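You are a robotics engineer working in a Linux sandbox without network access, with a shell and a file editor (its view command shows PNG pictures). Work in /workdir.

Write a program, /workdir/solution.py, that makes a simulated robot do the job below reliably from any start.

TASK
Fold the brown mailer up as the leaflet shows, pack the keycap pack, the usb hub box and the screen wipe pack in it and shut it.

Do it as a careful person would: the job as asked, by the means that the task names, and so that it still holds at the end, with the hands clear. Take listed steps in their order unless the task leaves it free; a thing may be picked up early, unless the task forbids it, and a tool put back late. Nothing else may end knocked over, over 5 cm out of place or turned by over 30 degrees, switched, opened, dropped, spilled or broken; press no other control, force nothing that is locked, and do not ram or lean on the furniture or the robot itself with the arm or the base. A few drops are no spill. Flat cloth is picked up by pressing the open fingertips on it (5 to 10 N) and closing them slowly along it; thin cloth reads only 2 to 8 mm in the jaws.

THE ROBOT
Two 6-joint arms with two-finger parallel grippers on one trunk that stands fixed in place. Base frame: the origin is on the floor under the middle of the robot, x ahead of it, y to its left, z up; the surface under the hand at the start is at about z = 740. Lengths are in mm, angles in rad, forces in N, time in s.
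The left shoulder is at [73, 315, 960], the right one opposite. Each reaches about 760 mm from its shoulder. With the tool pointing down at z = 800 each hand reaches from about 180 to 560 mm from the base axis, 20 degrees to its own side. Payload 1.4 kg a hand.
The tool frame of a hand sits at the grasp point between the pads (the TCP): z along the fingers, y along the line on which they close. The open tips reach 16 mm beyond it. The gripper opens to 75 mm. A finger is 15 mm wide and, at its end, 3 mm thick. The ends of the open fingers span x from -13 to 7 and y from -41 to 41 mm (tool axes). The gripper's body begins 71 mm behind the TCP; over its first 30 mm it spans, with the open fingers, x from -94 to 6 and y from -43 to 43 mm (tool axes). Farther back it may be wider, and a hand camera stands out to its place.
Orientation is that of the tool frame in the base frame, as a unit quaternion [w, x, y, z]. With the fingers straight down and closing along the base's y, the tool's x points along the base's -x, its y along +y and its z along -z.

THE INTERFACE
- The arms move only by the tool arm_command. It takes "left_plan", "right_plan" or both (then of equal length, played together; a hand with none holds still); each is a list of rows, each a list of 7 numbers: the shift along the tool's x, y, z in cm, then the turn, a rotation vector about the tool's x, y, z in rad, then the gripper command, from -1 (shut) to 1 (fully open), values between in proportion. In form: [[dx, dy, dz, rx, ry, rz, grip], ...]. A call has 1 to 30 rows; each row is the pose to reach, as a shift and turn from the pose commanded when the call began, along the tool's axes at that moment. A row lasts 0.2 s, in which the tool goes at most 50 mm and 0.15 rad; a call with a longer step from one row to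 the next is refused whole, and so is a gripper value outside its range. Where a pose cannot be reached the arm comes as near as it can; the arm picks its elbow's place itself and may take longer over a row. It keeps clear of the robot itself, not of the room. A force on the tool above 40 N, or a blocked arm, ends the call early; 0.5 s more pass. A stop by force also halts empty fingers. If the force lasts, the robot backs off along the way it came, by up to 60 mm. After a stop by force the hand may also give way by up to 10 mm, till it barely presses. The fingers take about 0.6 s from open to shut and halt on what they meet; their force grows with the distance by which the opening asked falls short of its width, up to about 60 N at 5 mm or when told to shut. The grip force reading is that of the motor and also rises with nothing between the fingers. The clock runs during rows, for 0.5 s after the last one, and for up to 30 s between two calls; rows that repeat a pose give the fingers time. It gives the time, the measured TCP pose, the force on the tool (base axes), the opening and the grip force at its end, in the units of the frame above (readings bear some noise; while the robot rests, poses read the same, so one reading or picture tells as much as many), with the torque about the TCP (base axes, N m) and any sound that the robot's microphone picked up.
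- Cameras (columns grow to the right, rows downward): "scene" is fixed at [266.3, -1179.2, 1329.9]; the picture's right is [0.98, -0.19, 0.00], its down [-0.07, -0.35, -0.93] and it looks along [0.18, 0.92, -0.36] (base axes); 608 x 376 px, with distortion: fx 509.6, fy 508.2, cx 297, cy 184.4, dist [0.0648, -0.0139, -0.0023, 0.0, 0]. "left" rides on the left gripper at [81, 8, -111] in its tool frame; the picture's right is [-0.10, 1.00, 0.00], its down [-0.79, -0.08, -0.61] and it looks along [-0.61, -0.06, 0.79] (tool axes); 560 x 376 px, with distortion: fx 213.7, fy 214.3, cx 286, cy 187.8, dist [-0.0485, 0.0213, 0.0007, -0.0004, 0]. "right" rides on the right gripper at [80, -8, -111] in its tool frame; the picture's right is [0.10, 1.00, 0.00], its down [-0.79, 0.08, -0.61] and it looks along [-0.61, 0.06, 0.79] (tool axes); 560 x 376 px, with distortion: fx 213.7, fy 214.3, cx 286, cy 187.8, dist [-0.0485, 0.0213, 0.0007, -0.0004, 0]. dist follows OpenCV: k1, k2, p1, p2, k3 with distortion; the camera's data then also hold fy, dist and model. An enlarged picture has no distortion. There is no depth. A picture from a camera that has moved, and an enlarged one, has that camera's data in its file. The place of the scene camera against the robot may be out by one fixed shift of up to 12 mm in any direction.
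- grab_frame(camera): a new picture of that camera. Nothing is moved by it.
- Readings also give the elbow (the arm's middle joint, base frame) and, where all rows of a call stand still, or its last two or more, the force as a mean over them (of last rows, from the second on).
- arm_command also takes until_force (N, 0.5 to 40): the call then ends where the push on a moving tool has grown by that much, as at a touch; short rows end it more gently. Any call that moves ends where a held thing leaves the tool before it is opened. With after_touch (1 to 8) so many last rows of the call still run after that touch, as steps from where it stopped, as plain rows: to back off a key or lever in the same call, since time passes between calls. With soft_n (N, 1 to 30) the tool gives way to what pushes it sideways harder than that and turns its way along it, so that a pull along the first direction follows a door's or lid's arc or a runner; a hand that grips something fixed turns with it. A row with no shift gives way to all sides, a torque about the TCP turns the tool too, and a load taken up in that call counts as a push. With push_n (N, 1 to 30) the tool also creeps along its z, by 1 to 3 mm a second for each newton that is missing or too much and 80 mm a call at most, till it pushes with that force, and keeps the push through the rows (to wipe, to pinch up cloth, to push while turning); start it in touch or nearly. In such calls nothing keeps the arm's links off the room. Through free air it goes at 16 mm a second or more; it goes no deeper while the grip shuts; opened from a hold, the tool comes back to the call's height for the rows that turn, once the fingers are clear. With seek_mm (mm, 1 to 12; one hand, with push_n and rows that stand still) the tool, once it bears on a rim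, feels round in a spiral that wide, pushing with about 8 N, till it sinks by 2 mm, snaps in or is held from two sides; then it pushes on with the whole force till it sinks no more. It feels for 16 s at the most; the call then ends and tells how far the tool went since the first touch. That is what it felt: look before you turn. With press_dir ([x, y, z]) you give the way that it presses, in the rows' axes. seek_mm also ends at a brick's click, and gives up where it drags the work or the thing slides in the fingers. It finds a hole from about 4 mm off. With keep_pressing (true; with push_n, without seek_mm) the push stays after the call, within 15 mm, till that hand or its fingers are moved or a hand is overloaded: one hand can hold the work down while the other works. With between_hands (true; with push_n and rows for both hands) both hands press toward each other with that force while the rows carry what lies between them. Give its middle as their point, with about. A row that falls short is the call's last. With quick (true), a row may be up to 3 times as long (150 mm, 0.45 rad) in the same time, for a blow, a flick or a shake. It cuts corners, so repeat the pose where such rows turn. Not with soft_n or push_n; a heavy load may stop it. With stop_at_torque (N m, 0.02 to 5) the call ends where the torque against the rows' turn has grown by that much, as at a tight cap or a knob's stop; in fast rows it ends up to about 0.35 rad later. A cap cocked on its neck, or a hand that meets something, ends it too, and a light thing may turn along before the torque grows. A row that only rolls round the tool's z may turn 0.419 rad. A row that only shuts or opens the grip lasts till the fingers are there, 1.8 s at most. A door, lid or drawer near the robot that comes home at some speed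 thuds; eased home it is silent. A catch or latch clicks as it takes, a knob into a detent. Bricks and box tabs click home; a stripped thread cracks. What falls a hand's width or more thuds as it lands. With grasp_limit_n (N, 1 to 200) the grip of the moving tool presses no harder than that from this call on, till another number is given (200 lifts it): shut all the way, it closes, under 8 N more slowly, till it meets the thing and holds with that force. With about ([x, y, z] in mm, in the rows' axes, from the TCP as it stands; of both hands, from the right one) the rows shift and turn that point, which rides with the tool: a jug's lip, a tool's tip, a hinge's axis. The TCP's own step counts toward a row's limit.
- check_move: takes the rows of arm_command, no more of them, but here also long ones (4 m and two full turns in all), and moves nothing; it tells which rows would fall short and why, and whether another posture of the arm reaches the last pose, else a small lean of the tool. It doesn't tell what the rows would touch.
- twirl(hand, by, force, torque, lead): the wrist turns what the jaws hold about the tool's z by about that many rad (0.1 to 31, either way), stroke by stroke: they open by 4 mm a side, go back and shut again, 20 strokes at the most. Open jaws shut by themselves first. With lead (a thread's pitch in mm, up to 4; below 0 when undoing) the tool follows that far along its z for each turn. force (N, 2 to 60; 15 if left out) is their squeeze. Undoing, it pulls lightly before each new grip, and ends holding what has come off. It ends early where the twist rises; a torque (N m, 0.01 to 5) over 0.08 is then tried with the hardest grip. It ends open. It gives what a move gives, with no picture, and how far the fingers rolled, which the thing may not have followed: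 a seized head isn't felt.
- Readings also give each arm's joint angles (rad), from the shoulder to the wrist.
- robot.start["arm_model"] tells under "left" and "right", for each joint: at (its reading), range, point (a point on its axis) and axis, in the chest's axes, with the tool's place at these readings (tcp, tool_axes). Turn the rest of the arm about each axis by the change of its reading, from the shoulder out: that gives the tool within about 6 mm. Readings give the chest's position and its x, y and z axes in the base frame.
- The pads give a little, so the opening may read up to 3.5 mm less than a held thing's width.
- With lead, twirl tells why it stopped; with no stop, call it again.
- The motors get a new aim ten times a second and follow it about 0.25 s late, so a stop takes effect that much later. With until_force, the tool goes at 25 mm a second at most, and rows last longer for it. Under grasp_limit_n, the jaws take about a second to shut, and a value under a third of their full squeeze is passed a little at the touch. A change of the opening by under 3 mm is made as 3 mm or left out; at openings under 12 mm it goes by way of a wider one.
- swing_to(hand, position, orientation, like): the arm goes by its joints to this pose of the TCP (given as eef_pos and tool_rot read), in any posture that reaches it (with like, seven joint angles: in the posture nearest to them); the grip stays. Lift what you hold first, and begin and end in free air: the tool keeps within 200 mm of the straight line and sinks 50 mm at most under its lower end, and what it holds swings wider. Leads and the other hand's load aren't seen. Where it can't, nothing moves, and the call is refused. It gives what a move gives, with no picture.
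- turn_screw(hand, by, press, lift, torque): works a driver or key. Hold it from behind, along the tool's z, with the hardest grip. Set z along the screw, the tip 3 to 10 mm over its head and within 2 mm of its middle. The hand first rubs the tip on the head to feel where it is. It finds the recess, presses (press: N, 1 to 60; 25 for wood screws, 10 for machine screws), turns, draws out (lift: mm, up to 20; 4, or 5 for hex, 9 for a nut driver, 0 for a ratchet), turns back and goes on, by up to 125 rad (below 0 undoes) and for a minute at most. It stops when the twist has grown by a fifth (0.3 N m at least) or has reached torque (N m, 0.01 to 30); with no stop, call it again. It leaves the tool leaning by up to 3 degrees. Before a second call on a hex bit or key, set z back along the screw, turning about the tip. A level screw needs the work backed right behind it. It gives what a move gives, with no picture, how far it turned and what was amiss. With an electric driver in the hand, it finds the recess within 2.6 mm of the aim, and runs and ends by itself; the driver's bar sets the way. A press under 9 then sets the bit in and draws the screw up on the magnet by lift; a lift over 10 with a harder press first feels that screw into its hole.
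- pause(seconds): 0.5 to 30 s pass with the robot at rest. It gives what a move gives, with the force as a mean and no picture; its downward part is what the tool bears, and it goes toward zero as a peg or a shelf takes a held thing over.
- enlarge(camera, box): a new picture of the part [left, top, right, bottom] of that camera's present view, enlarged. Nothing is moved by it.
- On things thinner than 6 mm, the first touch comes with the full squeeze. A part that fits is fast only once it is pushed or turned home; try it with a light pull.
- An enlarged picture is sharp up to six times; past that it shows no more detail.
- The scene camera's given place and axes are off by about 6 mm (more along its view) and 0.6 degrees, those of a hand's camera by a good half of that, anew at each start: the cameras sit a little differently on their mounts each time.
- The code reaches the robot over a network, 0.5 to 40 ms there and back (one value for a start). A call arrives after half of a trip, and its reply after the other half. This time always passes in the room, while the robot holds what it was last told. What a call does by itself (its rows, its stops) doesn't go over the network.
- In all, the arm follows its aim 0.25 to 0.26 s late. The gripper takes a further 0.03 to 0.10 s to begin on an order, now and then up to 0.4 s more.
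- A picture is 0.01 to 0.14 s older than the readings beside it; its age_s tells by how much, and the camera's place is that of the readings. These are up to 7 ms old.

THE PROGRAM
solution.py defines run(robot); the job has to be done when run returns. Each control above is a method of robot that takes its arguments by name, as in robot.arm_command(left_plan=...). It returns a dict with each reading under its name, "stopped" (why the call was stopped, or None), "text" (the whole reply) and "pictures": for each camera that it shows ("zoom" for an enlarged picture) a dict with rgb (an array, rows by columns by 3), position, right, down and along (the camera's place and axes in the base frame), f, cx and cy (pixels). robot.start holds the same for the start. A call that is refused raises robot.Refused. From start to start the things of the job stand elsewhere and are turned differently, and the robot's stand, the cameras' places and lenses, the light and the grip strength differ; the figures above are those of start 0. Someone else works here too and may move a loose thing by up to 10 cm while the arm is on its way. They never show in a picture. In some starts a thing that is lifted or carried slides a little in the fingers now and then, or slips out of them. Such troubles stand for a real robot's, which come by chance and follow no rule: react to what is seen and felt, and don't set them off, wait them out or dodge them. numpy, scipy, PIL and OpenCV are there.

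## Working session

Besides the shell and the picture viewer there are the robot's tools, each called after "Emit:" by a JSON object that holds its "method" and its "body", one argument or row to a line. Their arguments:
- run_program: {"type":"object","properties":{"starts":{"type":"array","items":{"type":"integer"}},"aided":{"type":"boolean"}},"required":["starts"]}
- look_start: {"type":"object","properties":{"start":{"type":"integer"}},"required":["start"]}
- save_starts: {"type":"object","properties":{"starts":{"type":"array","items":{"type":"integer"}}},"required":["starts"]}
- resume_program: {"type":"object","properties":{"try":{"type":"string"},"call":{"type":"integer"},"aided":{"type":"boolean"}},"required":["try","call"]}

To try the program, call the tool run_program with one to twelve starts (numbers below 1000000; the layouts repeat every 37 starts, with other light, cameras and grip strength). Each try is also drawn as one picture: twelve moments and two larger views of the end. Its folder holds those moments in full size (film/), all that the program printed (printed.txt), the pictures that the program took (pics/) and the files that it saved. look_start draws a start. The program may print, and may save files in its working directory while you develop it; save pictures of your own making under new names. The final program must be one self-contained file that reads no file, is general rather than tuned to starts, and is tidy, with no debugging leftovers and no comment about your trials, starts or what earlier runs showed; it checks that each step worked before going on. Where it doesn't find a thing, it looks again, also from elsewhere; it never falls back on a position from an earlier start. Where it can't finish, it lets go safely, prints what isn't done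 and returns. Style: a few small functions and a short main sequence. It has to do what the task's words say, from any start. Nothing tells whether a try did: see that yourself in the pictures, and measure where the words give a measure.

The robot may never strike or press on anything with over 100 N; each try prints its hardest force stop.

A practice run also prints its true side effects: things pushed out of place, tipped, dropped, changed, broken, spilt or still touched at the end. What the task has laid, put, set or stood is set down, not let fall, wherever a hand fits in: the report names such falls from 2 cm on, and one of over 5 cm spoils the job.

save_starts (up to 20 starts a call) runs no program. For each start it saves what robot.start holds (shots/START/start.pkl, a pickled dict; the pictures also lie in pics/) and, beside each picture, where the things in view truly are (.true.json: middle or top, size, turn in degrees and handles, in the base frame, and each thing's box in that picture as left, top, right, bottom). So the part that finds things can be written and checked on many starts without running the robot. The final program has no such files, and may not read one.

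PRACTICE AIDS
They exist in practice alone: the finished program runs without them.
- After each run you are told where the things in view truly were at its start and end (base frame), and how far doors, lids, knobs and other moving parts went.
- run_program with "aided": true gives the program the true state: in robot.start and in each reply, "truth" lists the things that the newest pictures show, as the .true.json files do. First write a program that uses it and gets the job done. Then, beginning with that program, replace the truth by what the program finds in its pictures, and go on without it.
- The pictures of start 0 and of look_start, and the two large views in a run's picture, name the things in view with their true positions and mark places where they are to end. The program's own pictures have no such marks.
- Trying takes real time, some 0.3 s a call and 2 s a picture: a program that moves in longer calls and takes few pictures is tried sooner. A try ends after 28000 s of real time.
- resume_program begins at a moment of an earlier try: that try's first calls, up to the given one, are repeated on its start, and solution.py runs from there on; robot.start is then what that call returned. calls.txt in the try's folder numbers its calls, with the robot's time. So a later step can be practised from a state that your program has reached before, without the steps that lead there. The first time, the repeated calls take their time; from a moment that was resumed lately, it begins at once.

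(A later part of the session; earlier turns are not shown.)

```bash
cd /workdir && cat src/model.py src/see.py
```

```text
# ------------------------------------------------------------- the mailer

def mirrored(half):
    return half + [(u, -v) for u, v in half[::-1]]


def die_cut():
    """The blank's panels (u toward the lid, v to the left): parent, a point of the hinge, its axis, outline."""
    panels = {
        "base": (None, (0, 0), (1, 0), mirrored([(-56.5, 93.3), (56.5, 93.3)])),
        "front": ("base", (-56.5, 0), (0, 1),
                  mirrored([(-56.5, 90), (-119, 90), (-119, 11.5), (-111.2, 7.7), (-108, .1)])),
        "back": ("base", (56.5, 0), (0, -1), mirrored([(56.5, 90), (119.6, 90)])),
        "lid": ("back", (119.6, 0), (0, -1), mirrored([(119.6, 82.3), (229.5, 82.3)])),
        "tuck": ("lid", (229.5, 0), (0, -1),
                 mirrored([(229.5, 77.7), (265.7, 76.6), (275, 73.6), (282.2, 66.6), (285.8, 56.5)]))}
    sided = {
        "front ear": ("front", [(-116.7, 90), (-115.3, 117), (-101.2, 141.8), (-63, 141.8), (-59.5, 138), (-59.5, 90)]),
        "back ear": ("back", [(59.5, 90), (59.5, 138), (63, 141.8), (101.2, 141.8), (115.3, 117), (116.7, 90)]),
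        "outer": ("base", [(-57.5, 93.3), (-57.5, 156.3), (57.5, 156.3), (57.5, 93.3)]),
        "top": ("outer", [(-53.8, 156.3), (-53.5, 163.2), (53.5, 163.2), (53.8, 156.3)]),
        "inner": ("top", [(-53.5, 163.2), (-50.5, 223.3), (-41, 223.4), (-39, 225.5), (-21, 225.5), (-19, 223.4),
                          (19, 223.4), (21, 225.5), (39, 225.5), (41, 223.4), (50.5, 223.3), (53.5, 163.2)]),
        "wing": ("lid", [(123, 82.3), (127.9, 99.8), (136.2, 111.3), (152.2, 125.1), (168.9, 135.3),
                         (203.2, 135.3), (222.9, 82.3)])}
    for side in (LEFT, RIGHT):
        for name, (parent, outline) in sided.items():
            panels[name, side] = (parent if parent in panels else (parent, side), (0, side * outline[0][1]),
                                  (side, 0), [(u, side * v) for u, v in outline])
    return panels


PANELS = die_cut()


class Thing:
    """Something that stands on the table, with its own frame."""

    def __init__(self, x=0.0, y=0.0, turn=0.0):
        self.put(x, y, turn)

    def put(self, x, y, turn):
        self.place, self.centre, self.axes = np.array([x, y, turn], float), np.array([x, y, TABLE]), about_z(turn)

    def moved(self, place, **changes):
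        thing = copy.copy(self)
        thing.put(*place)
        vars(thing).update(changes)
        return thing

    def world(self, point):
        return self.centre + np.asarray(point) @ self.axes.T

    def local(self, point):
        return (point - self.centre) @ self.axes


class Pack(Thing):
    SIDES = np.array([np.roll([(end, -1, -1), (end, -1, 1), (end, 1, 1), (end, 1, -1)], k, 1)
                      for k in range(3) for end in (-1, 1)]) / 2

    def __init__(self, name, colour, *size):
        super().__init__()
        self.name, self.colour, self.size = name, colour, np.array(size, float)

    def faces(self):
        return self.world((self.SIDES + [0, 0, .5]) * self.size)


class Mailer(Thing):
    """The mailer, with the angle of each of its creases."""
    name, colour = "mailer", "brown"

    def __init__(self, *place):
        super().__init__(*place)
        self.folds = dict.fromkeys(PANELS, 0.0)

    def frames(self):
        """Turn and shift that take each panel's middle plane from the flat blank to the room."""
        frames = {None: (self.axes, self.centre + [0, 0, CARD / 2])}
        for name, (parent, point, axis, _) in PANELS.items():
            R, t = frames[parent]
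            hinge, fold = np.array([*point, 0]), rotation(np.radians(self.folds[name]) * np.array([*axis, 0]))
            frames[name] = (R @ fold, t + R @ (hinge - fold @ hinge))
        return [np.array([frames[name][k] for name in PANELS]) for k in (0, 1)]

    def faces(self):
        return [np.array(panel[3]) @ R[:, :2].T + t + R[:, 2] * off
                for panel, R, t in zip(PANELS.values(), *self.frames()) for off in (-CARD / 2, CARD / 2)]


def folded(panel, point, *angles):
    """Where a point of a panel comes to lie when the panel, its parent and so on are folded by these angles."""
    for angle in angles:
        panel, hinge, axis, _ = PANELS[panel]
        point = (*hinge, CARD / 2) + rotation(np.radians(angle) * np.array([*axis, 0])) @ np.subtract(point, (*hinge, CARD / 2))
    return point


# ------------------------------------------------------------------ seeing

FINGER_OUTLINE = np.array([(-30, 1.2, -11), (-7, .3, 16), (6, .2, 16.9), (6, 3.3, 18.3), (6, 8.2, -9.5), (6, 25.5, -51)])


def grown(mask, size):
    return cv2.dilate(np.uint8(mask), np.ones((size, size))) > 0


def shrunk(mask, size):
    return ~grown(~mask, size)


class View:
    """A picture sorted by colour, and the place of its camera."""

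    def __init__(self, picture):
        self.focal = np.array([picture["f"], picture.get("fy", picture["f"])])
        self.middle = np.array([picture["cx"], picture["cy"]])
        u, _, vt = np.linalg.svd(np.array([picture["right"], picture["down"], picture["along"]]).T)
        self.eye, self.axes = np.array(picture["position"], float), u @ vt
        lens = np.r_[np.c_[np.diag(self.focal), self.middle], [[0, 0, 1]]]
        maps = cv2.initUndistortRectifyMap(lens, np.array(picture.get("dist", np.zeros(5)), float), None, lens,
                                           picture["rgb"].shape[1::-1], cv2.CV_32F)
        rgb = cv2.remap(np.float32(picture["rgb"]) + 2, *maps, cv2.INTER_LINEAR, borderMode=cv2.BORDER_REPLICATE)
        self.sort_colours(cv2.GaussianBlur(rgb, (0, 0), .7))

    def sort_colours(self, rgb):
        plain = rgb[rgb[..., 0] < 1.22 * rgb[..., 2]]
        black, light = np.percentile(plain[:, 1], (8, 60))
        white = np.median(plain[plain[:, 1] >= light], 0)
        rgb = rgb * (white[1] / white)
        self.grey, vivid = rgb.mean(2), np.ptp(rgb, axis=2)
        rg, gb = np.log(rgb[..., 0] / rgb[..., 1]), np.log(rgb[..., 1] / rgb[..., 2])
        hues = {"brown": (rg + gb > .27) & (gb < 2.8 * rg), "yellow": (gb > .55) & (gb > 2.8 * rg) & (rg > 0),
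                "green": (rg < -.22) & (gb > .05), "blue": (rg < -.15) & (gb < -.25)}
        cores = {name: shrunk(hue & (vivid > 8), 2) for name, hue in hues.items()}
        cores["brown"] &= ~grown(shrunk(cores["yellow"], 3), 9)
        strong = vivid > .45 * cv2.dilate(vivid, np.ones((7, 7)))
        self.masks = {name: core | (grown(core, 5) & strong) for name, core in cores.items()}
        dark = (self.grey < 2.2 * black) & ~cores["brown"]
        self.masks["robot"] = grown(shrunk(dark, 6), 10)
        self.masks["brown"] |= dark & grown(cores["brown"], 9)
        self.background = ~np.any(list(self.masks.values()), 0)

    def project(self, points):
        d = (points - self.eye) @ self.axes
        return self.middle + self.focal * d[..., :2] / np.maximum(d[..., 2:], 1)

    def silhouette(self, faces):
        """How much of each pixel these polygons cover."""
        height, width = self.grey.shape
        canvas = np.zeros((2 * height, 2 * width), np.uint8)
        for face in faces:
            if ((face - self.eye) @ self.axes[:, 2]).min() < 10:
                face = np.linspace(face, np.roll(face, -1, 0), 20, axis=1).reshape(-1, 3)
                face = face[(face - self.eye) @ self.axes[:, 2] > 10]
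            if len(face):
                cv2.fillPoly(canvas, [np.int32(self.project(face) * 32 + 8.5)], 255, shift=4)
        return cv2.resize(canvas, (width, height), interpolation=cv2.INTER_AREA) / np.float32(255)


class Fit:
    """Fits the numbers of a model, which gives polygons for them, to what has one colour in some views."""

    def __init__(self, views, colour, model, expected, spreads):
        self.model, self.expected, self.spreads = model, np.array(expected, float), np.array(spreads, float)
        self.x, self.views = self.expected.copy(), views
        self.seen = [np.float32(view.masks[colour] & ~(view.masks["robot"] & (colour == "brown"))) for view in views]
        self.known = [seen + view.background for view, seen in zip(views, self.seen)]

    def misfit(self, x, coarse):
        faces, parts = self.model(x), [(x - self.expected) / self.spreads]
        for view, seen, known in zip(self.views, self.seen, self.known):
            image = (view.silhouette(faces) - seen) * known
            for _ in range(coarse):
                image = cv2.pyrDown(image) * 1.4
            parts.append(image.ravel())
        return np.concatenate(parts)

    def scan(self, index, values):
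        trials = [np.where(np.arange(len(self.x)) == index, value, self.x) for value in (self.x[index], *values)]
        self.x = min(trials, key=lambda x: np.square(self.misfit(x, 2)).sum())

    def refine(self, levels):
        for coarse in levels:
            steps = np.eye(len(self.x)) * .4 * 2 ** coarse
            slopes = np.array([self.misfit(self.x + step, coarse) - self.misfit(self.x - step, coarse) for step in steps])
            self.covariance = 4 * steps @ np.linalg.inv(slopes @ slopes.T) @ steps
            way = np.linalg.solve(slopes @ slopes.T, slopes @ self.misfit(self.x, coarse)) @ steps * 2
            self.x = min((self.x - share * way for share in (0, .5, 1, 2, 4)),
                         key=lambda x: np.square(self.misfit(x, coarse)).sum())
        return self.x

    def agreement(self):
        """The share of the model's outline along which the colour is seen to end, and the pixels that bear it out."""
        good = bad = 0
        for view, seen in zip(self.views, self.seen):
            shape = view.silhouette(self.model(self.x)) > .5
            inner, outer = shrunk(shape, 5) & ~shrunk(shape, 7), grown(shape, 7) & ~grown(shape, 5)
            good += seen[inner].sum()
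            bad += view.background[inner].sum() + seen[outer].sum()
        return good / (good + bad + 20)


def locate(thing, views):
    """Puts the thing where it best fits a patch of its colour on the table; tells whether there is one."""
    best = least = .7
    for view in views:
        _, _, stats, middles = cv2.connectedComponentsWithStats(np.uint8(view.masks[thing.colour]))
        for patch in 1 + np.argsort(-stats[1:, 4])[:3]:
            ray = view.axes @ np.r_[(middles[patch] - view.middle) / view.focal, 1]
            x, y, _ = view.eye + ray * (TABLE + 8 - view.eye[2]) / min(ray[2], -.01)
            area = view.silhouette(thing.moved((x, y, 0)).faces()).sum()
            if not (150 < x < 800 and abs(y) < 720 and .25 * area < stats[patch, 4] < 2.5 * area):
                continue
            fit = Fit([view], thing.colour, lambda place: thing.moved(place).faces(), (x, y, 0), (200, 200, 500))
            size = int(np.log2(area) / 2) - 2
            fit.refine([size] * 3)
            fit.scan(2, range(-90, 90, 12))
            fit.refine(np.repeat(range(size, 0, -1), 2))
            if fit.agreement() > best:
                best = fit.agreement()
                thing.put(*fit.x)
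    return best > least


def fit_mount(picture, p, R, width):
    """The hand camera's place and turn in the tool frame, from the outline of the open fingers."""
    view = View(picture)
    eye, axes = R.T @ (view.eye - p), R.T @ view.axes
    outline = FINGER_OUTLINE + [0, width / 2, 0]
    shares = [np.linspace(*s) for s in ((.1, .8, 6), (.15, .7, 5), (.4, .6, 5), (.15, .85, 8), (.1, .7, 10))]
    rim = np.array([(a + (b - a) * s, unit(b - a)) for a, b, some in zip(outline, outline[1:], shares) for s in some])
    points, along = np.vstack([rim, rim * [1, -1, 1]]).transpose(1, 0, 2)

    def pixels(nudge, where=points):
        view.eye, view.axes = eye + nudge[:3], rotation(nudge[3:] / 200) @ axes
        return view.project(where)
    nudge = np.zeros(6)
    for reach in (10, 6, 3, 2):
        out = unit((pixels(nudge, points + along / 5) - pixels(nudge))[:, ::-1] * np.repeat([(1, -1), (-1, 1)], len(rim), 0))
        found, rise = steepest_rise(np.log(view.grey + 8) * 50 if reach > 2 else view.grey, pixels(nudge), out, reach)
        nudge = least_squares(lambda x: np.r_[((pixels(x) - found) * out).sum(1)[rise > 6], x[:3] / 10, x[3:] / 4.7],
                              nudge, loss="cauchy", f_scale=max(.5, reach / 5)).x
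    return np.r_[eye + nudge[:3], rotvec(rotation(nudge[3:] / 200) @ axes)]


def steepest_rise(image, pixels, ways, reach):
    """Where the image rises most steeply within `reach` pixels along each way, and by how much."""
    steps = np.arange(-reach - 1, reach + 1.01, .25)
    values = map_coordinates(image.T, (pixels + steps[:, None, None] * ways).T, order=1, mode="nearest")
    rises, steps = values[:, 8:] - values[:, :-8], steps[4:-4]
    best = rises.max(1)
    weights = np.clip(rises - .6 * best[:, None], 0, None) * (abs(steps - steps[rises.argmax(1), None]) < 2) + 1e-9
    offsets = weights @ steps / weights.sum(1)
    return pixels + offsets[:, None] * ways, best * (abs(offsets) < reach - .3)
```

```bash
cd /workdir && cat src/job.py
```

```text
# ------------------------------------------------------- hands and eyes

LOOKOUT = (-30, 150, 200), (75, 35, 0)
FRONT_LOOKOUT = (-75, 70, 190), (20, 35, 0)
LOW_LOOKOUT = (-20, 180, 130), (85, 50, 0)
BENCH = Thing(360, 0, 0)  # where both hands reach best


def attitude(side, yaw, pitch, roll, tilt=0):
    """Tool axes: camera turned outward by yaw; wrist leant to the camera by pitch, sideways by roll, to the robot by tilt."""
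    lean = rotation(np.radians([-side * roll, 0, 0])) @ rotation(np.radians([0, -pitch, 0]))
    return rotation(np.radians([0, -tilt, 0])) @ about_z(-side * yaw) @ lean @ np.diag([-1.0, 1, -1])


class Hand(Arm):
    """An arm with its camera, led in the frame of the mailer."""

    def __init__(self, job, side, reading):
        super().__init__(side, reading)
        self.job, self.mounts = job, []

    @property
    def other(self):
        return self.job.hand(-self.side)

    def at(self, point, angles, width=0, push=(0, 0, 0), finger=0, frame=None):
        """An aim with v counted toward the hand's own side; `finger` puts one fingertip at the point."""
        frame, own = frame or self.job.mailer, np.array([1, self.side, 1])
        axes = frame.axes @ attitude(self.side, *angles)
        return Aim(frame.world(own * point) - finger * self.side * width / 2 * axes[:, 1], axes, width,
                   frame.axes @ (own * push))

    def go(self, *aims, step=8, **options):
        return self.job.go({self: aims}, step, **options)

    def travel(self, *aims):
        self.job.travel({self: aims})

    def follow(self, *aims, **options):
        self.job.follow({self: aims}, **options)

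    def look(self, *creases, place=LOOKOUT):
        self.job.look(*creases, hands=[self], place=place)

    def view(self):
        picture = self.job.robot.grab_frame(camera=self.name)["pictures"][self.name]
        if self.width > 70 and len(self.mounts) < 3:
            self.mounts.append(fit_mount(picture, *chain(self.side, self.q)[:2], self.width))
        view, mount, (p, R) = View(picture), np.median(self.mounts, 0), self.pose()
        view.eye, view.axes = p + R @ mount[:3], R @ rotation(mount[3:])
        return view

    def calibrate(self):
        """Learns how the hand differs from its readings, from how the flat blank appears to it."""
        view, blank, scale = self.view(), self.job.mailer, np.repeat([1, .01], 3)
        centre = blank.world((50, 0, 0))
        faces = [face - centre for face in blank.faces()]
        fit = Fit([view], "brown", lambda x: [centre - x[:3] + face @ rotation(x[3:] * scale[3:]) for face in faces],
                  np.zeros(6), np.repeat([40, 10], 3))
        fit.refine((4, 4, 3, 3, 2, 2, 1, 1, 1))
        if fit.agreement() > .85:
            self.learn(fit.x * scale, fit.covariance * np.outer(scale, scale), centre)

    @contextmanager
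    def holding(self, point, angles, push, opening=0, width=0):
        """Holds the mailer down while the other hand, which first looks where it then stands, works on it."""
        hold = self.at(point, angles, width, push)
        self.travel(hold.but((0, 0, 50), opening))
        self.follow(hold.but((0, 0, 25), opening), hold.but((0, 0, 8), opening), step=10, most=5)
        self.go(hold.but(width=opening), *[hold.but()] * 3, *[hold.but(push=(0, 0, push[2] * k)) for k in (.4, 1)], hold)
        self.other.look()
        if np.linalg.norm(self.at(point, angles).tip - hold.tip) > 15:
            raise Trouble("the mailer moved")
        yield
        self.go(hold.but(), *[hold.but(width=opening)] * 2, hold.but((0, 0, 50), opening), step=10)


class Job(Body):
    """The hands, and the things as they were last seen."""

    def __init__(self, robot):
        super().__init__(robot, [Hand(self, side, robot.start) for side in (LEFT, RIGHT)])
        self.mailer = Mailer()
        self.packs = [Pack("screen wipe pack", "blue", 75, 50, 16), Pack("keycap pack", "yellow", 70, 45, 18),
                      Pack("usb hub box", "green", 90, 40, 18)]

    def hand(self, side):
        return self.arms[int(side < 0)]

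    def search(self, *things):
        """Finds the things anywhere on the table, looking from one place after another."""
        for place in (((-90, 280, 220), (10, 15, 0)), ((-60, 160, 220), (50, 15, 0)), ((-80, 430, 220), (-10, 5, 0)),
                      ((30, 300, 200), (0, 25, 0))):
            self.travel({hand: [hand.at(*place, 75, frame=BENCH)] for hand in self.arms})
            views = [hand.view() for hand in self.arms]
            things = [thing for thing in things if not locate(thing, views)]
            if things:
                views = [View(self.robot.grab_frame(camera="scene")["pictures"]["scene"])]
                things = [thing for thing in things if not locate(thing, views)]
            if not things:
                return
        raise Trouble(f"the {things[0].name} is not to be seen")

    def look(self, *creases, hands=(), place=LOOKOUT):
        """Sees anew where the mailer stands, how its walls and lid lean, and how far these creases are folded."""
        hands, mailer, folds = hands or self.arms, self.mailer, self.mailer.folds
        frame = Thing(*np.clip(mailer.place, (290, -40, -8), (420, 130, 12)))
        self.travel({hand: [hand.at(*place, frame=frame)] for hand in hands})
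        views = [hand.view() for hand in hands]
        spreads = {name: .5 if folds["inner", LEFT] > 80 else 5 for name in ("front", "back") if folds[name] > 5}
        spreads.update({name: 4 for name, before in (("lid", "back"), ("tuck", "tuck")) if folds[before] > 30})
        spreads.update(dict.fromkeys(creases, 20))
        for reach, levels in ((5, (3, 2)), (80, (5, 5, 4, 4, 4, 3, 3, 2))):
            fit = Fit(views, "brown", lambda x: mailer.moved(x[:3], folds={**folds, **dict(zip(spreads, x[3:]))}).faces(),
                      [*mailer.place, *map(folds.get, spreads)], [reach, reach, reach / 2, *spreads.values()])
            for some in (levels, (2, 1, 1)):
                for name in creases:
                    fit.scan(3 + list(spreads).index(name), range(-28, 120, 7))
                fit.refine(some)
            if fit.agreement() > .75:
                mailer.put(*fit.x[:3])
                return folds.update(zip(spreads, fit.x[3:]))
        raise Trouble("the mailer does not look as expected")


# ------------------------------------------------------------ making room

def survey(job):
    """Finds the things, and lets each hand learn on the flat blank where it truly is."""
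    job.search(job.mailer)
    for place in (((-20, 190, 200), (45, 15, 0)), ((20, 230, 130), (90, 25, 0)), ((-70, 130, 130), (0, 20, 15)),
                  ((30, 150, 110), (110, 10, -10)), LOOKOUT):
        job.travel({hand: [hand.at(*place, 75, frame=BENCH)] for hand in job.arms})
        for hand in job.arms:
            hand.calibrate()
    job.look()
    job.search(*job.packs)
    xs = np.vstack(job.mailer.faces())[:, 0]
    _, y, turn = job.mailer.place
    job.table_edge, job.table_middle = xs.min(), y
    job.site = np.array([max(BENCH.place[0], xs.min() + 62), 0, 0])
    job.first_site = np.clip((xs.max() - 290, y, turn), (280, 0, 0), (job.site[0], 130, 20))


def slide(job, thing, goal, presses):
    """Slides a thing to a place under the fingertips; `presses` gives each hand's point on it and its axes."""
    def ways(shares, lift=0, force=0):
        return {hand: [Aim(thing.moved(thing.place + (goal - thing.place) * share).world(point) + (0, 0, lift), axes, 0,
                           (0, 0, -force)) for share in shares] for hand, (point, axes) in presses.items()}
    job.travel(ways([0], 50))
    job.follow(ways([0, 0], 8), step=12)
    job.go(ways([0], 0))
    count = int(np.linalg.norm((goal - thing.place) * (1, 1, 2.2)) / 25) + 2
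    job.follow(ways([*np.linspace(0, 1, count), 1, 1], 0, 6), most=(25, 25, 0))
    for hand in presses:
        hand.trim[:] = 0
    job.go({hand: [Aim(hand.tip() + (0, 0, lift), hand.aim.axes) for lift in (0, 40)] for hand in presses})
    thing.put(*goal)


def place_mailer(job, goal):
    for _ in range(4):
        job.look()
        if (abs(goal - job.mailer.place) < (12, 12, 3)).all():
            return
        slide(job, job.mailer, goal, {hand: ((0, 125 * hand.side, 6), attitude(hand.side, 70, 28, 0)) for hand in job.arms})
    raise Trouble("the mailer does not slide")


# ---------------------------------------------------------------- the packs

PACKING_PITCHES = (33, 38, 27, 44)  # with which a hand gets in under the open lid


def grasps(hand, pack, pitches=PACKING_PITCHES):
    """The pitches and turns at which the hand can take the pack, with its camera clear of the box; the best first."""
    found = []
    for pitch in pitches:
        for turn in pack.place[2] + np.array([0, 180]):
            aim = hand.at((0, 0, 7), (0, pitch, 0), frame=Thing(*pack.place[:2], turn))
            if hand.reaches(aim, aim.but((0, 0, 70))) and (abs(aim.camera()[1]) > 135 or pitches != PACKING_PITCHES):
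                found.append((pitch, turn))
    return found


def inspect(hand, pack, aim):
    """Looks at the pack from an aim above it; tells whether it lies where it was thought to."""
    before = pack.place
    hand.travel(*[aim.but((0, 0, 70))] * int(np.linalg.norm(aim.camera() - hand.aim.camera()) > 90), aim)
    if not locate(pack, [hand.view()]):
        hand.job.search(pack)
    pack.put(*pack.place[:2], before[2] + (pack.place[2] - before[2] + 90) % 180 - 90)
    return np.linalg.norm(pack.place - before) < 15


def draw_near(hand, pack):
    """Slides a pack that is too far off to be taken toward the hand's shoulder."""
    way = (pack.centre - chain(hand.side, hand.q)[2][0]) * (1, 1, 0)
    for pitch in range(25, 60, 5):
        aim = Aim(pack.world((0, 0, 70)), rotation([0, 0, np.arctan2(way[1], way[0])]) @ attitude(hand.side, 0, pitch, 0))
        if hand.reaches(aim, aim.but(15 * unit(way) - (0, 0, 55))):
            break
    if inspect(hand, pack, aim):
        slide(hand.job, pack, pack.place - 90 * unit(way), {hand: ((0, 0, pack.size[2] + 3), aim.axes)})


def take(job, pack, pitches, height=7):
    """Grips the pack across its width with the fingertips at this height; gives the hand and its pitch."""
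    for _ in range(8):
        hand = job.hand(pack.place[1])
        if not grasps(hand, pack, pitches):
            draw_near(hand, pack)
            continue
        pitch, turn = grasps(hand, pack, pitches)[0]
        pack.put(*pack.place[:2], turn)
        if all(inspect(hand, pack, hand.at((0, 0, z), (0, pitch, 0), 75, frame=pack)) for z in (70, 32)):
            aim = hand.at((0, 0, height), (0, pitch, 0), 75, frame=pack)
            hand.follow(aim.but((0, 0, 15)), aim.but((0, 0, 5)), aim, most=6)
            hand.go(*[aim.but(width=0)] * 7, grasp_limit_n=15)
            if abs(hand.width - pack.size[1] + 1) > 4:
                break
            hand.load = pack
            return hand, pitch
    raise Trouble(f"the {pack.name} was not gripped")


def release(hand, play):
    pack, hand.load = hand.load, None
    if hand.width < pack.size[1] - 6:
        raise Trouble(f"the {pack.name} slipped")
    hand.go(*[hand.aim.but(width=pack.size[1] + play)] * 3, grasp_limit_n=200)


def is_clear(job, pack, margin):
    """Whether the pack lies clear of all that the mailer and the fingers sweep while it is slid and folded."""
    places = [*np.linspace(job.mailer.place, job.first_site, 5), *np.linspace(job.first_site, job.site, 5)]
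    swept = [face for place in places for face in Mailer(*place).faces()]
    swept += [Thing(*job.first_site).world((275, 120, 0)), *Thing(*job.site).world([(0, 275, 0), (0, -275, 0)])]
    return np.linalg.norm(np.vstack(swept) - pack.centre, axis=1).min() > pack.size[0] / 2 + margin


def free_spots(job, hand, pack):
    """Places on the table, the nearest first, where the pack would be out of the way and easy to take."""
    spots = [pack.moved((x, y, np.degrees(np.arctan2(y - 300 * hand.side, x - 60)) - hand.side * slant))
             for x in np.arange(max(280, job.table_edge + 55), 560, 20) for y in hand.side * np.arange(260, 560, 20)
             for slant in (10, 60) if abs(y - job.table_middle) < 500]
    for spot in sorted(spots, key=lambda spot: np.linalg.norm(spot.centre - pack.centre)):
        gap = min(np.linalg.norm(spot.centre - other.centre) for other in job.packs if other is not pack)
        if gap > 130 and is_clear(job, spot, 45) and len(grasps(hand, spot)) > 2:
            yield spot


def make_room(job, pack):
    """Sets the pack down elsewhere if it is in the way or lies badly for packing."""
    if is_clear(job, pack, 35) and len(grasps(job.hand(pack.place[1]), pack)) > 1:
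        return
    hand, pitch = take(job, pack, (25, 33, 15, 42, 5, -5))
    lifted = hand.aim.but((0, 0, 30))
    for spot in free_spots(job, hand, pack):
        aim = hand.at((0, 0, 8), (0, pitch, 0), frame=spot)
        if hand.reaches(*[lifted.toward(aim, share) for share in np.linspace(.2, 1, 5)]):
            hand.go(lifted, aim.but((0, 0, 30)), step=14)
            hand.follow(aim.but((0, 0, 8)), aim)
            pack.put(*spot.place)
            break
    release(hand, 20)
    hand.travel(hand.aim.but((0, 0, 120)))
```

```bash
cd /workdir && cat src/steps.py src/dev.py
```

```text
# ------------------------------------------------------------------ folding

SPRING_BACK = .58  # the share of its deepest fold that a crease keeps, about
DWELL = 12  # seconds for which a fold is held so that it sets
SIDE_LOOKOUT = (-20, 235, 95), (70, 35, 0)
# v, z, roll, opening and push of the inner finger as it takes a side wall over and down
ROLL_PATH = ((120, 92, 30, 75, -1, 0), (80, 100, 20, 75, -1, -.5), (55, 90, 18, 75, -1, -1.5), (42, 68, 15, 75, 0, -2),
             (46, 45, 8, 54, 1, -1.5), (50, 25, 3, 48, 1, 0), (58, 13, 0, 40, 0, 0), (70, 13, 0, 27, 0, 0), (80, 14, 0, 16, 0, 0))
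# angles of the lid and of its tuck flap, and the push on the flap and along it, as the lid comes down
SHUT_PATH = ((5, 90, 3.3, 0, 40), (16, 93, 3.3, .5), (27, 96, 3.3, .8), (38, 102, 3.3, 1.4), (49, 108, 3.3, 1.9),
             (57, 109, 3.3, 1.9), (63, 109, 3, 1.9), (69, 106, 2.5, 1.9))


def overfold(hand, crease, fold, least, first, most, place=LOOKOUT):
    """Folds a crease farther and farther past its place till it springs back to no less than `least`."""
    folds, top = hand.job.mailer.folds, first
    for _ in range(4):
        if folds[crease] >= least:
            return
        fold(top)
        folds[crease] = SPRING_BACK * top
        hand.look(crease, place=place)
        if folds[crease] < .4 * top:
            break
        top = min(most, top * (least + 3) / folds[crease])
    if folds[crease] < least - 4:
        raise Trouble(f"the {crease} crease stays at {folds[crease]:.0f} degrees")


def at_back(hand, angle, bend=1.0, inward=1.0, out=0):
    """The open fingers astride the lid's wing, the far one behind it, as the back wall stands at this angle."""
    def by_angle(*values):
        return np.interp(angle, (10, 40, 80, 100, 125, 155), values)
    lean, along = by_angle(-2, 8, 20, 15, 5, 5), angle + 4 * bend
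    slope, overlap = max(lean, angle + 7 * bend - 90), min(16, 70 * sin(min(hand.job.mailer.folds["back"], 90)) - 4)
    edge = folded(("wing", LEFT), (216.3 + out, 100 + .37 * out, 0), 4 * bend, 7 * bend, angle)
    edge += overlap * np.array([sin(slope), 0, -cos(slope)])
    point = edge + (folded("lid", (152, 79, -2), 7, angle) - edge) * by_angle(0, 0, 0, 0, 1, 1)
    inward, onward = by_angle(5, 3, 1.5, 1.5, 1, 0) * inward, by_angle(1.5, 1.5, 1.2, 1.2, 1.8, 4.5) * bend
    du, dz = arc_push(along, inward, onward)
    return hand.at(point, (by_angle(62, 65, 85, 95, 107, 107), by_angle(36, 36, 42, 48, 56, 56), -lean), 70,
                   (du, -inward * by_angle(.37, .2, 0, 0, 0, 0), dz), 1)


def arc_push(angle, inward, onward):
    """Level and upward part of a push toward the hinge of a panel at this angle and around it."""
    return -inward * cos(angle) - onward * sin(angle), onward * cos(angle) - inward * sin(angle)


def lift_back(hand):
    """Presses a finger pad on the edge of the lid's wing and lifts it, so that the lid stays off the table."""
    def at_edge(angle, inward, onward, out=0, up=0):
        edge = folded(("wing", LEFT), (216.3 + out, 100 + .37 * out, up), min(angle / 3, 6), min(angle * .65, 12), angle)
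        push = (-.93 * inward * cos(1.3 * angle) - onward * sin(angle), -.37 * inward,
                -.93 * inward * sin(1.3 * angle) + onward * cos(angle))
        return hand.at(edge, (62, 36, 4 - angle / 2), 70, push, 1)
    hand.travel(at_edge(0, 0, 0, 10, 25))
    hand.go(at_edge(0, 0, 0, 10), at_edge(0, 0, -2, 10), at_edge(0, 2, -2), at_edge(0, 5, -1), step=6)
    hand.go(*[at_edge(angle, 5, 1) for angle in (1, 3, 10, 20, 30, 40, 50, 55)], step=5)
    hand.job.wait(5)
    hand.go(*[at_edge(angle, 4, 1) for angle in (45, 35)], at_edge(25, 0, 0), at_edge(25, 0, 0, 20), step=6)
    hand.job.mailer.folds["back"] = 18
    hand.look("back")


def fold_back(hand, top):
    rest = hand.job.mailer.folds["back"]
    hand.travel(at_back(hand, rest + 15, 0, 0, 25))
    hand.go(at_back(hand, rest, 0, 0, 14), step=14)
    hand.go(at_back(hand, rest, 0, 0), *[at_back(hand, rest, 0)] * 2,
            *[at_back(hand, angle) for angle in np.linspace(rest + 10, top, 10)], step=9)
    hand.job.wait(DWELL)
    hand.go(*[at_back(hand, angle) for angle in np.linspace(top, .72 * top, 6)], at_back(hand, .6 * top, .3, 0),
            at_back(hand, .5 * top, 0, 0, 5), at_back(hand, .5 * top, 0, 0, 40), step=10)


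def raise_back(job):
    """Raises the back wall half way, so that the lid is clear of the table."""
    hand, folds = job.hand(LEFT), job.mailer.folds
    place_mailer(job, job.first_site)
    with hand.other.holding((0, 40, 6), (90, 30, -5), (0, 0, -18)):
        if folds["back"] < 10:
            lift_back(hand)
        if folds["back"] < 10:
            raise Trouble("the lid did not come off the table")
        overfold(hand, "back", lambda top: fold_back(hand, top), 40, 95, 100)


def stand_back(job):
    hand = job.hand(LEFT)
    with hand.other.holding((0, 178, 6), (90, 35, 0), (0, 0, -20), 70, 70):
        overfold(hand, "back", lambda top: fold_back(hand, top), 84, 140, 154)


def at_front(hand, angle, inward, onward, out=0, overlap=None):
    """A finger at the front wall's edge; behind the wall by `overlap`, or else with its pad on the edge."""
    lean = -7 + .3 * angle if overlap is None else np.interp(angle, (100, 140), (-10, -18))
    slope, (du, dz) = max(lean, angle - 90), arc_push(angle, inward, onward)
    point = folded("front", (-119 - out, 42, 0), angle) - (overlap or 0) * np.array([sin(slope), 0, cos(slope)])
    return hand.at(point, (90, np.interp(angle, (20, 90), (25, 38)), lean), 36, (-du, 0, dz), -1)


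def lift_front(hand):
    hand.travel(at_front(hand, 0, 0, 0, 9).but((0, 0, 25)))
    hand.go(*[at_front(hand, 0, *each) for each in ((0, 0, 9), (0, -2, 9), (2, -2), (8, -2))], step=5)
    hand.go(*[at_front(hand, angle, 9, min(3, 1 + angle / 8)) for angle in (2, 8, 15, 25, 35, 45, 55)], step=3)
    hand.job.wait(3)
    hand.go(at_front(hand, 55, 0, 3), at_front(hand, 55, 0, 0, 10), step=4)
    hand.job.mailer.folds["front"] = 16
    hand.look("front")


def fold_front(hand, top):
    def at_wall(angle, inward=1, onward=1.0, out=0):
        return at_front(hand, angle, inward * np.interp(angle, (20, 60, 100), (7, 2, 0)),
                        onward * np.interp(angle, (20, 125, 150), (4, 3.5, 7)), out, min(12, 62 * sin(rest) - 3))
    rest = hand.job.mailer.folds["front"]
    hand.travel(at_front(hand, rest, 0, 0, 16, 0).but((0, 0, 15)))
    hand.go(at_wall(rest, 0, 0, 10), at_wall(rest, 0, 0), at_wall(rest, 1, 0), at_wall(rest, 1, .25), step=5)
    hand.go(*[at_wall(angle) for angle in np.linspace(rest + 10, top, 12)], step=4)
    hand.job.wait(DWELL)
    hand.go(*[at_wall(angle, 0, .25) for angle in np.linspace(top, .6 * top, 6)],
            at_wall(.48 * top, 0, 0, 2), at_wall(.5 * top, 0, 0, 35), step=6)


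def stand_front(job):
    hand, folds = job.hand(RIGHT), job.mailer.folds
    place_mailer(job, job.site)
    with hand.other.holding((20, 10, 6), (90, 35, 14), (-4, 0, -22)):
        if folds["front"] < 9:
            lift_front(hand)
        if folds["front"] < 9:
            raise Trouble("the front wall did not come off the table")
        overfold(hand, "front", lambda top: fold_front(hand, top), 85, 140, 154)


def holding_front(hand):
    return hand.holding((-56.5, 55, 45), (90, 35, 0), (0, 0, -18), 30)


def fold_ear(hand, end, name):
    """Sweeps an ear inward with the shut fingers; `end` is 1 at the back and -1 at the front."""
    def at_ear(angle, push=0.0, reach=42, z=38):
        point = (end * (57.5 - reach * sin(angle) + 5 * cos(angle)), 90 + reach * cos(angle) + 5 * sin(angle), z)
        return hand.at(point, (11, 50, 41) if end > 0 else (90, 50, 0), 0, (-end * push * cos(angle), -push * sin(angle), 0))
    hand.travel(at_ear(50, 0, 75, 100), *[at_ear(angle, 0, 75, 50) for angle in (50, 10, -35)])
    hand.go(at_ear(-35), *[at_ear(angle, 1.5) for angle in np.linspace(-15, 143, 10)])
    hand.job.wait(DWELL)
    hand.go(*[at_ear(angle, .5) for angle in (125, 105, 85)], at_ear(60), at_ear(50, 0, 75, 50), at_ear(50, 0, 75, 100), step=10)
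    hand.job.mailer.folds[name, hand.side] = 85


def fold_ears(job, side):
    hand, folds = job.hand(side), job.mailer.folds
    with holding_front(hand.other):
        for end, name in ((1, "back ear"), (-1, "front ear")):
            if folds[name, side] < 45:
                fold_ear(hand, end, name)
        hand.look(("back ear", side), ("front ear", side))
        if min(folds["back ear", side], folds["front ear", side]) < 45:
            raise Trouble("an ear still sticks out")


def nudge_back(hand):
    """Pushes the back wall upright again by the lid's wing."""
    hand.travel(*[hand.at(point, (90, 55, 0)) for point in ((20, 170, 130), (112, 170, 125))])
    hand.go(*[hand.at(point, (90, 55, 0)) for point in ((112, 120, 125), (48, 120, 130), (80, 120, 130), (80, 170, 130),
                                                        (20, 170, 150))], step=12)
    hand.look("back")


def lift_side(hand):
    """Presses a finger pad on the edge of the side wall and lifts it, so that it stays off the table."""
    def at_edge(angle, inward=0, onward=0.0, reach=63.4):
        return hand.at((-5, 160 + reach * cos(angle), 4.5 + reach * sin(angle)), (0, 30, 8 + angle / 3), 50,
                       (0, *arc_push(angle, inward, onward)), 1)
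    hand.travel(at_edge(0, reach=74).but((0, 0, 25)))
    hand.go(at_edge(0, reach=71), at_edge(0, 0, -2, 71), step=6)
    hand.trim[2] = (hand.tip() - hand.aim.tip)[2]
    hand.go(at_edge(0, 0, -1, 71), at_edge(0, 2, -1), *[at_edge(0, 4, -1)] * 2, at_edge(0, 4), step=6)
    hand.go(*[at_edge(angle, 4, np.interp(angle, (20, 50), (1, 1.8))) for angle in (8, 20, 35, 50, 60)], step=4)
    hand.job.wait(3)
    hand.go(at_edge(45, 2, 1), at_edge(35), at_edge(30, reach=78), step=5)
    hand.job.mailer.folds["top", hand.side] = 18
    hand.look(("top", hand.side), place=SIDE_LOOKOUT)


def side_edge(hand, angle):
    """The free edge of the hand's side wall when its outer wall stands at this angle."""
    folds = hand.job.mailer.folds
    return folded(("inner", LEFT), (-5, 224.5, 0), folds["inner", hand.side], folds["top", hand.side], angle)


def roll_side(hand):
    """Gets the shut fingers under the side wall's edge and rolls it up, over the ears and down into the box."""
    def under_edge(angle, inward=1, onward=1, out=0):
        slope = max(63, angle + folds["top", hand.side])
        point = side_edge(hand, angle) + (0, 3 + out, 0) - overlap * np.array([0, cos(slope), sin(slope)])
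        return hand.at(point, (0, 35, 38), 0, (0, *arc_push(angle, inward, onward)))
    folds = hand.job.mailer.folds
    rest = folds["outer", hand.side]
    overlap = min(18, side_edge(hand, rest)[2] - 5)
    hand.travel(under_edge(rest + 10, 0, 0, 25).but((0, 0, 20)))
    hand.go(under_edge(rest, 0, 0, 15), under_edge(rest, 0, 0), under_edge(rest, 1, 0), step=5)
    hand.go(*[under_edge(angle) for angle in (15, 30, 45) if angle > rest],
            *[hand.at((np.interp(z, (25, 88), (12, 5)), v, z), (0, 40, roll), width, (0, *push), -1)
              for v, z, roll, width, *push in ROLL_PATH], step=5)


def latch_side(hand):
    """Squeezes the double wall and presses its top with the palm; tells whether the tabs clicked."""
    def astride(z, width, force=0):
        return hand.at((16, 89.8 - max(0, width - 10) / 4, z), (0, 44, 0), width).but(push=(0, 0, -force), up=63)
    hand.go(astride(22, 16), step=4)
    clicked = any("click" in hand.go(*[astride(22, width)] * 4, *[astride(15, width, min(force, 18)) for force in range(0, 22, 3)],
                                     astride(16, width, 8), astride(22, width), *[astride(22, 16)] * 2, step=3)
                  for width in (11, 10.2, 9.5))
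    hand.go(astride(21, 30), astride(40, 30), astride(90, 30).but(hand.job.mailer.axes @ (-50, 0, 0)))
    return clicked


def fold_side(job, side):
    hand, folds = job.hand(side), job.mailer.folds
    with holding_front(hand.other):
        if folds["back"] < 84:
            nudge_back(hand)
        if side_edge(hand, folds["outer", side])[2] < 12:
            lift_side(hand)
        if side_edge(hand, folds["outer", side])[2] < 12:
            raise Trouble("the side wall did not come off the table")
        roll_side(hand)
        folds.update({(name, side): 90 for name in ("outer", "top", "inner", "front ear", "back ear")}, front=90, back=89)
        if not latch_side(hand):
            raise Trouble("the tabs did not click")


def fold_tuck(job):
    """Pinches the tuck flap from the side and rolls it over, which also leans the lid back."""
    def at_flap(angle, lid, width=0, v=58):
        return hand.at(folded("tuck", (247.5, v, 1.5), angle, lid, 89), (90, 65, 0, angle + lid - 1), width)

    def fold(top):
        rest, lid, end = folds["tuck"], folds["lid"], .57 * top
        hand.travel(at_flap(rest, lid, 40, 150).but((-50, 0, 20)), at_flap(rest, lid, 40, 110))
        hand.follow(at_flap(rest, lid, 40, 90), at_flap(rest, lid, 40), step=10)
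        hand.go(*[at_flap(rest, lid)] * 3,
                *[at_flap(angle, min(0, (angle - 30) / (top - 30) * (74 - top))) for angle in np.linspace(rest, top, 12)])
        job.wait(5)
        hand.go(*[at_flap(*each) for each in np.linspace((top, 74 - top), (end, -18), 5)],
                *[at_flap(end, -18, 30)] * 2, at_flap(end, -18, 30, 130))
    hand, folds = job.hand(LEFT), job.mailer.folds
    with holding_front(hand.other):
        overfold(hand, "tuck", fold, 57, 115, 130)


def fold_wing(job, side):
    """Sweeps a wing of the lid inward and squeezes it against the lid."""
    def at_wing(angle, push=0.0, reach=43):
        point = folded(("wing", LEFT), (161.6, 82.3 + reach, -2.5), angle, folds["lid"] + 2 * push * cos(angle), 90)
        return hand.at(point, (88, 60, 0, folds["lid"] - 2), 50, (-push * cos(angle), -push * sin(angle), 0), -1)

    def squeeze(gap):
        return hand.at(folded("lid", (161.6, 48, 0), folds["lid"], 90), (88, 60, 0, folds["lid"] - 2), gap, finger=1)

    def fold(top):
        rest = folds["wing", side]
        hand.travel(at_wing(60, 0, 110), at_wing(rest - 20, 0, 80))
        hand.follow(at_wing(rest - 25), *[at_wing(angle, min(3, (angle - rest) / 5)) for angle in np.linspace(rest + 5, 125, 7)],
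                    most=15)
        hand.trim[:] = 0
        hand.go(squeeze(35), squeeze(25), *[squeeze(12)] * 2, step=6)
        job.wait(.5 + (top - 150) / 2)
        hand.go(squeeze(25), squeeze(35), at_wing(125, 1), at_wing(105, .5), at_wing(80), at_wing(60, 0, 60), at_wing(50, 0, 110))
    hand, folds = job.hand(side), job.mailer.folds
    with holding_front(hand.other):
        overfold(hand, ("wing", side), fold, 86, 150, 180, FRONT_LOOKOUT)


# ------------------------------------------------------ packing and shutting

def put_in(job, pack, v):
    """Lays the pack in the box, `v` to the left of its middle."""
    def at_place(z, back=0):
        aim = hand.at((4, v * hand.side, z), (0, min(pitch, 36), -13 * np.sign(v) * hand.side))
        return aim.but(-back * aim.axes[:, 2])
    height, end = (7, 15) if v else (11, 22)
    job.look()
    hand, pitch = take(job, pack, PACKING_PITCHES, height)
    hand.go(hand.aim.but((0, 0, 40)), step=10)
    hand.trim[:] = 0
    hand.go(hand.at((-50, 190, 100), (0, min(pitch, 36), 0)), at_place(end + 25, 85), at_place(end + 25, 45), step=16)
    hand.follow(at_place(end + 12, 20), at_place(end + 8), at_place(end + 3), at_place(end), most=6)
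    release(hand, 6)
    hand.go(*[at_place(*each).but(width=hand.aim.width) for each in ((end, 30), (end + 10, 110))])


def shut(job):
    """Pulls the lid down by its tuck flap, which is kept bent so that it goes in behind the front wall."""
    def at_flap(lid, tuck, inward=0.0, along=0.0, reach=38, off=0):
        tilt = max(0, lid - 25)
        point = folded("tuck", (229.5 + reach, 15, -off), tuck, lid, 91) + (0, 0, 3.5 * cos(tilt))
        push = (-inward * cos(lid + tuck) - along * cos(lid), 0, -inward * sin(lid + tuck) - along * sin(lid))
        return hand.at(point, (90, 30, 0, tilt), 46, push, -1)

    def on_lid(lid, tilt, force):
        return hand.at(folded("lid", (195.6, 15, 0), lid, 91) + (0, 0, 3.5), (90, 30, 0, tilt), 50, (0, 0, -force), 1)
    hand, folds = job.hand(LEFT), job.mailer.folds
    job.look()
    with hand.other.holding((-10, 91.5, 70), (0, 20, 33), (0, 0, -14)):
        lid, tuck = folds["lid"], folds["tuck"]
        hand.travel(hand.at((0, 170, 225), (90, 30, 0), 46), at_flap(lid, tuck, off=25))
        hand.follow(at_flap(lid, tuck, reach=42, off=5), at_flap(lid, tuck, 1, 0, 42), at_flap(lid + 8, tuck + 15, 3, -.8, 41),
                    *[at_flap(*each) for each in SHUT_PATH], most=10)
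        hand.trim[:] = 0
        hand.go(on_lid(70, 35, 2), on_lid(78, 15, 3), on_lid(87, -3, 3), step=4)
        press = hand.at((-30, 15, 69), (90, 30, 0), 20)
        hand.go(hand.aim.but((0, 0, 25)), press.but((0, 0, 30)), press, press.but(push=(0, 0, -5)), step=6)
        job.wait(DWELL)
        hand.go(press, press.but((0, 0, 40)), step=4)
    folds.update(lid=90, tuck=90)
    job.look("lid", place=LOW_LOOKOUT)
    if folds["lid"] < 85:
        raise Trouble("the lid stands open")


# ------------------------------------------------------------------ the job

def let_go(job):
    """Opens the fingers a little and draws both hands up and out."""
    for hand in job.arms:
        hand.load = None
        hand.restart(hand.sent)
    for hand in job.arms:
        aim = hand.aim.but(width=min(75, hand.width + 20))
        back = aim.but((0, 0, 15) - 60 * aim.axes[:, 2])
        if aim.tip[2] < TABLE + 190:
            hand.go(aim, aim, back, back.but((0, 0, max(0, TABLE + 170 - back.tip[2]))), grasp_limit_n=200)


def steps(job):
    wipes, keycaps, hub = job.packs
    return [("find the things", survey),
            *[("set the packs aside", make_room, pack) for pack in job.packs],
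            ("raise the lid", raise_back),
            ("stand the front wall up", stand_front),
            ("stand the back wall up", stand_back),
            *[("fold the ears in", fold_ears, side) for side in (LEFT, RIGHT)],
            *[("roll the side walls in", fold_side, side) for side in (RIGHT, LEFT)],
            ("fold the tuck flap", fold_tuck),
            *[("fold the lid's wings", fold_wing, side) for side in (LEFT, RIGHT)],
            *[(f"pack the {pack.name}", put_in, pack, v) for pack, v in ((wipes, -47), (keycaps, 49.5), (hub, 0))],
            ("shut the lid", shut)]cat: src/dev.py: No such file or directory
```

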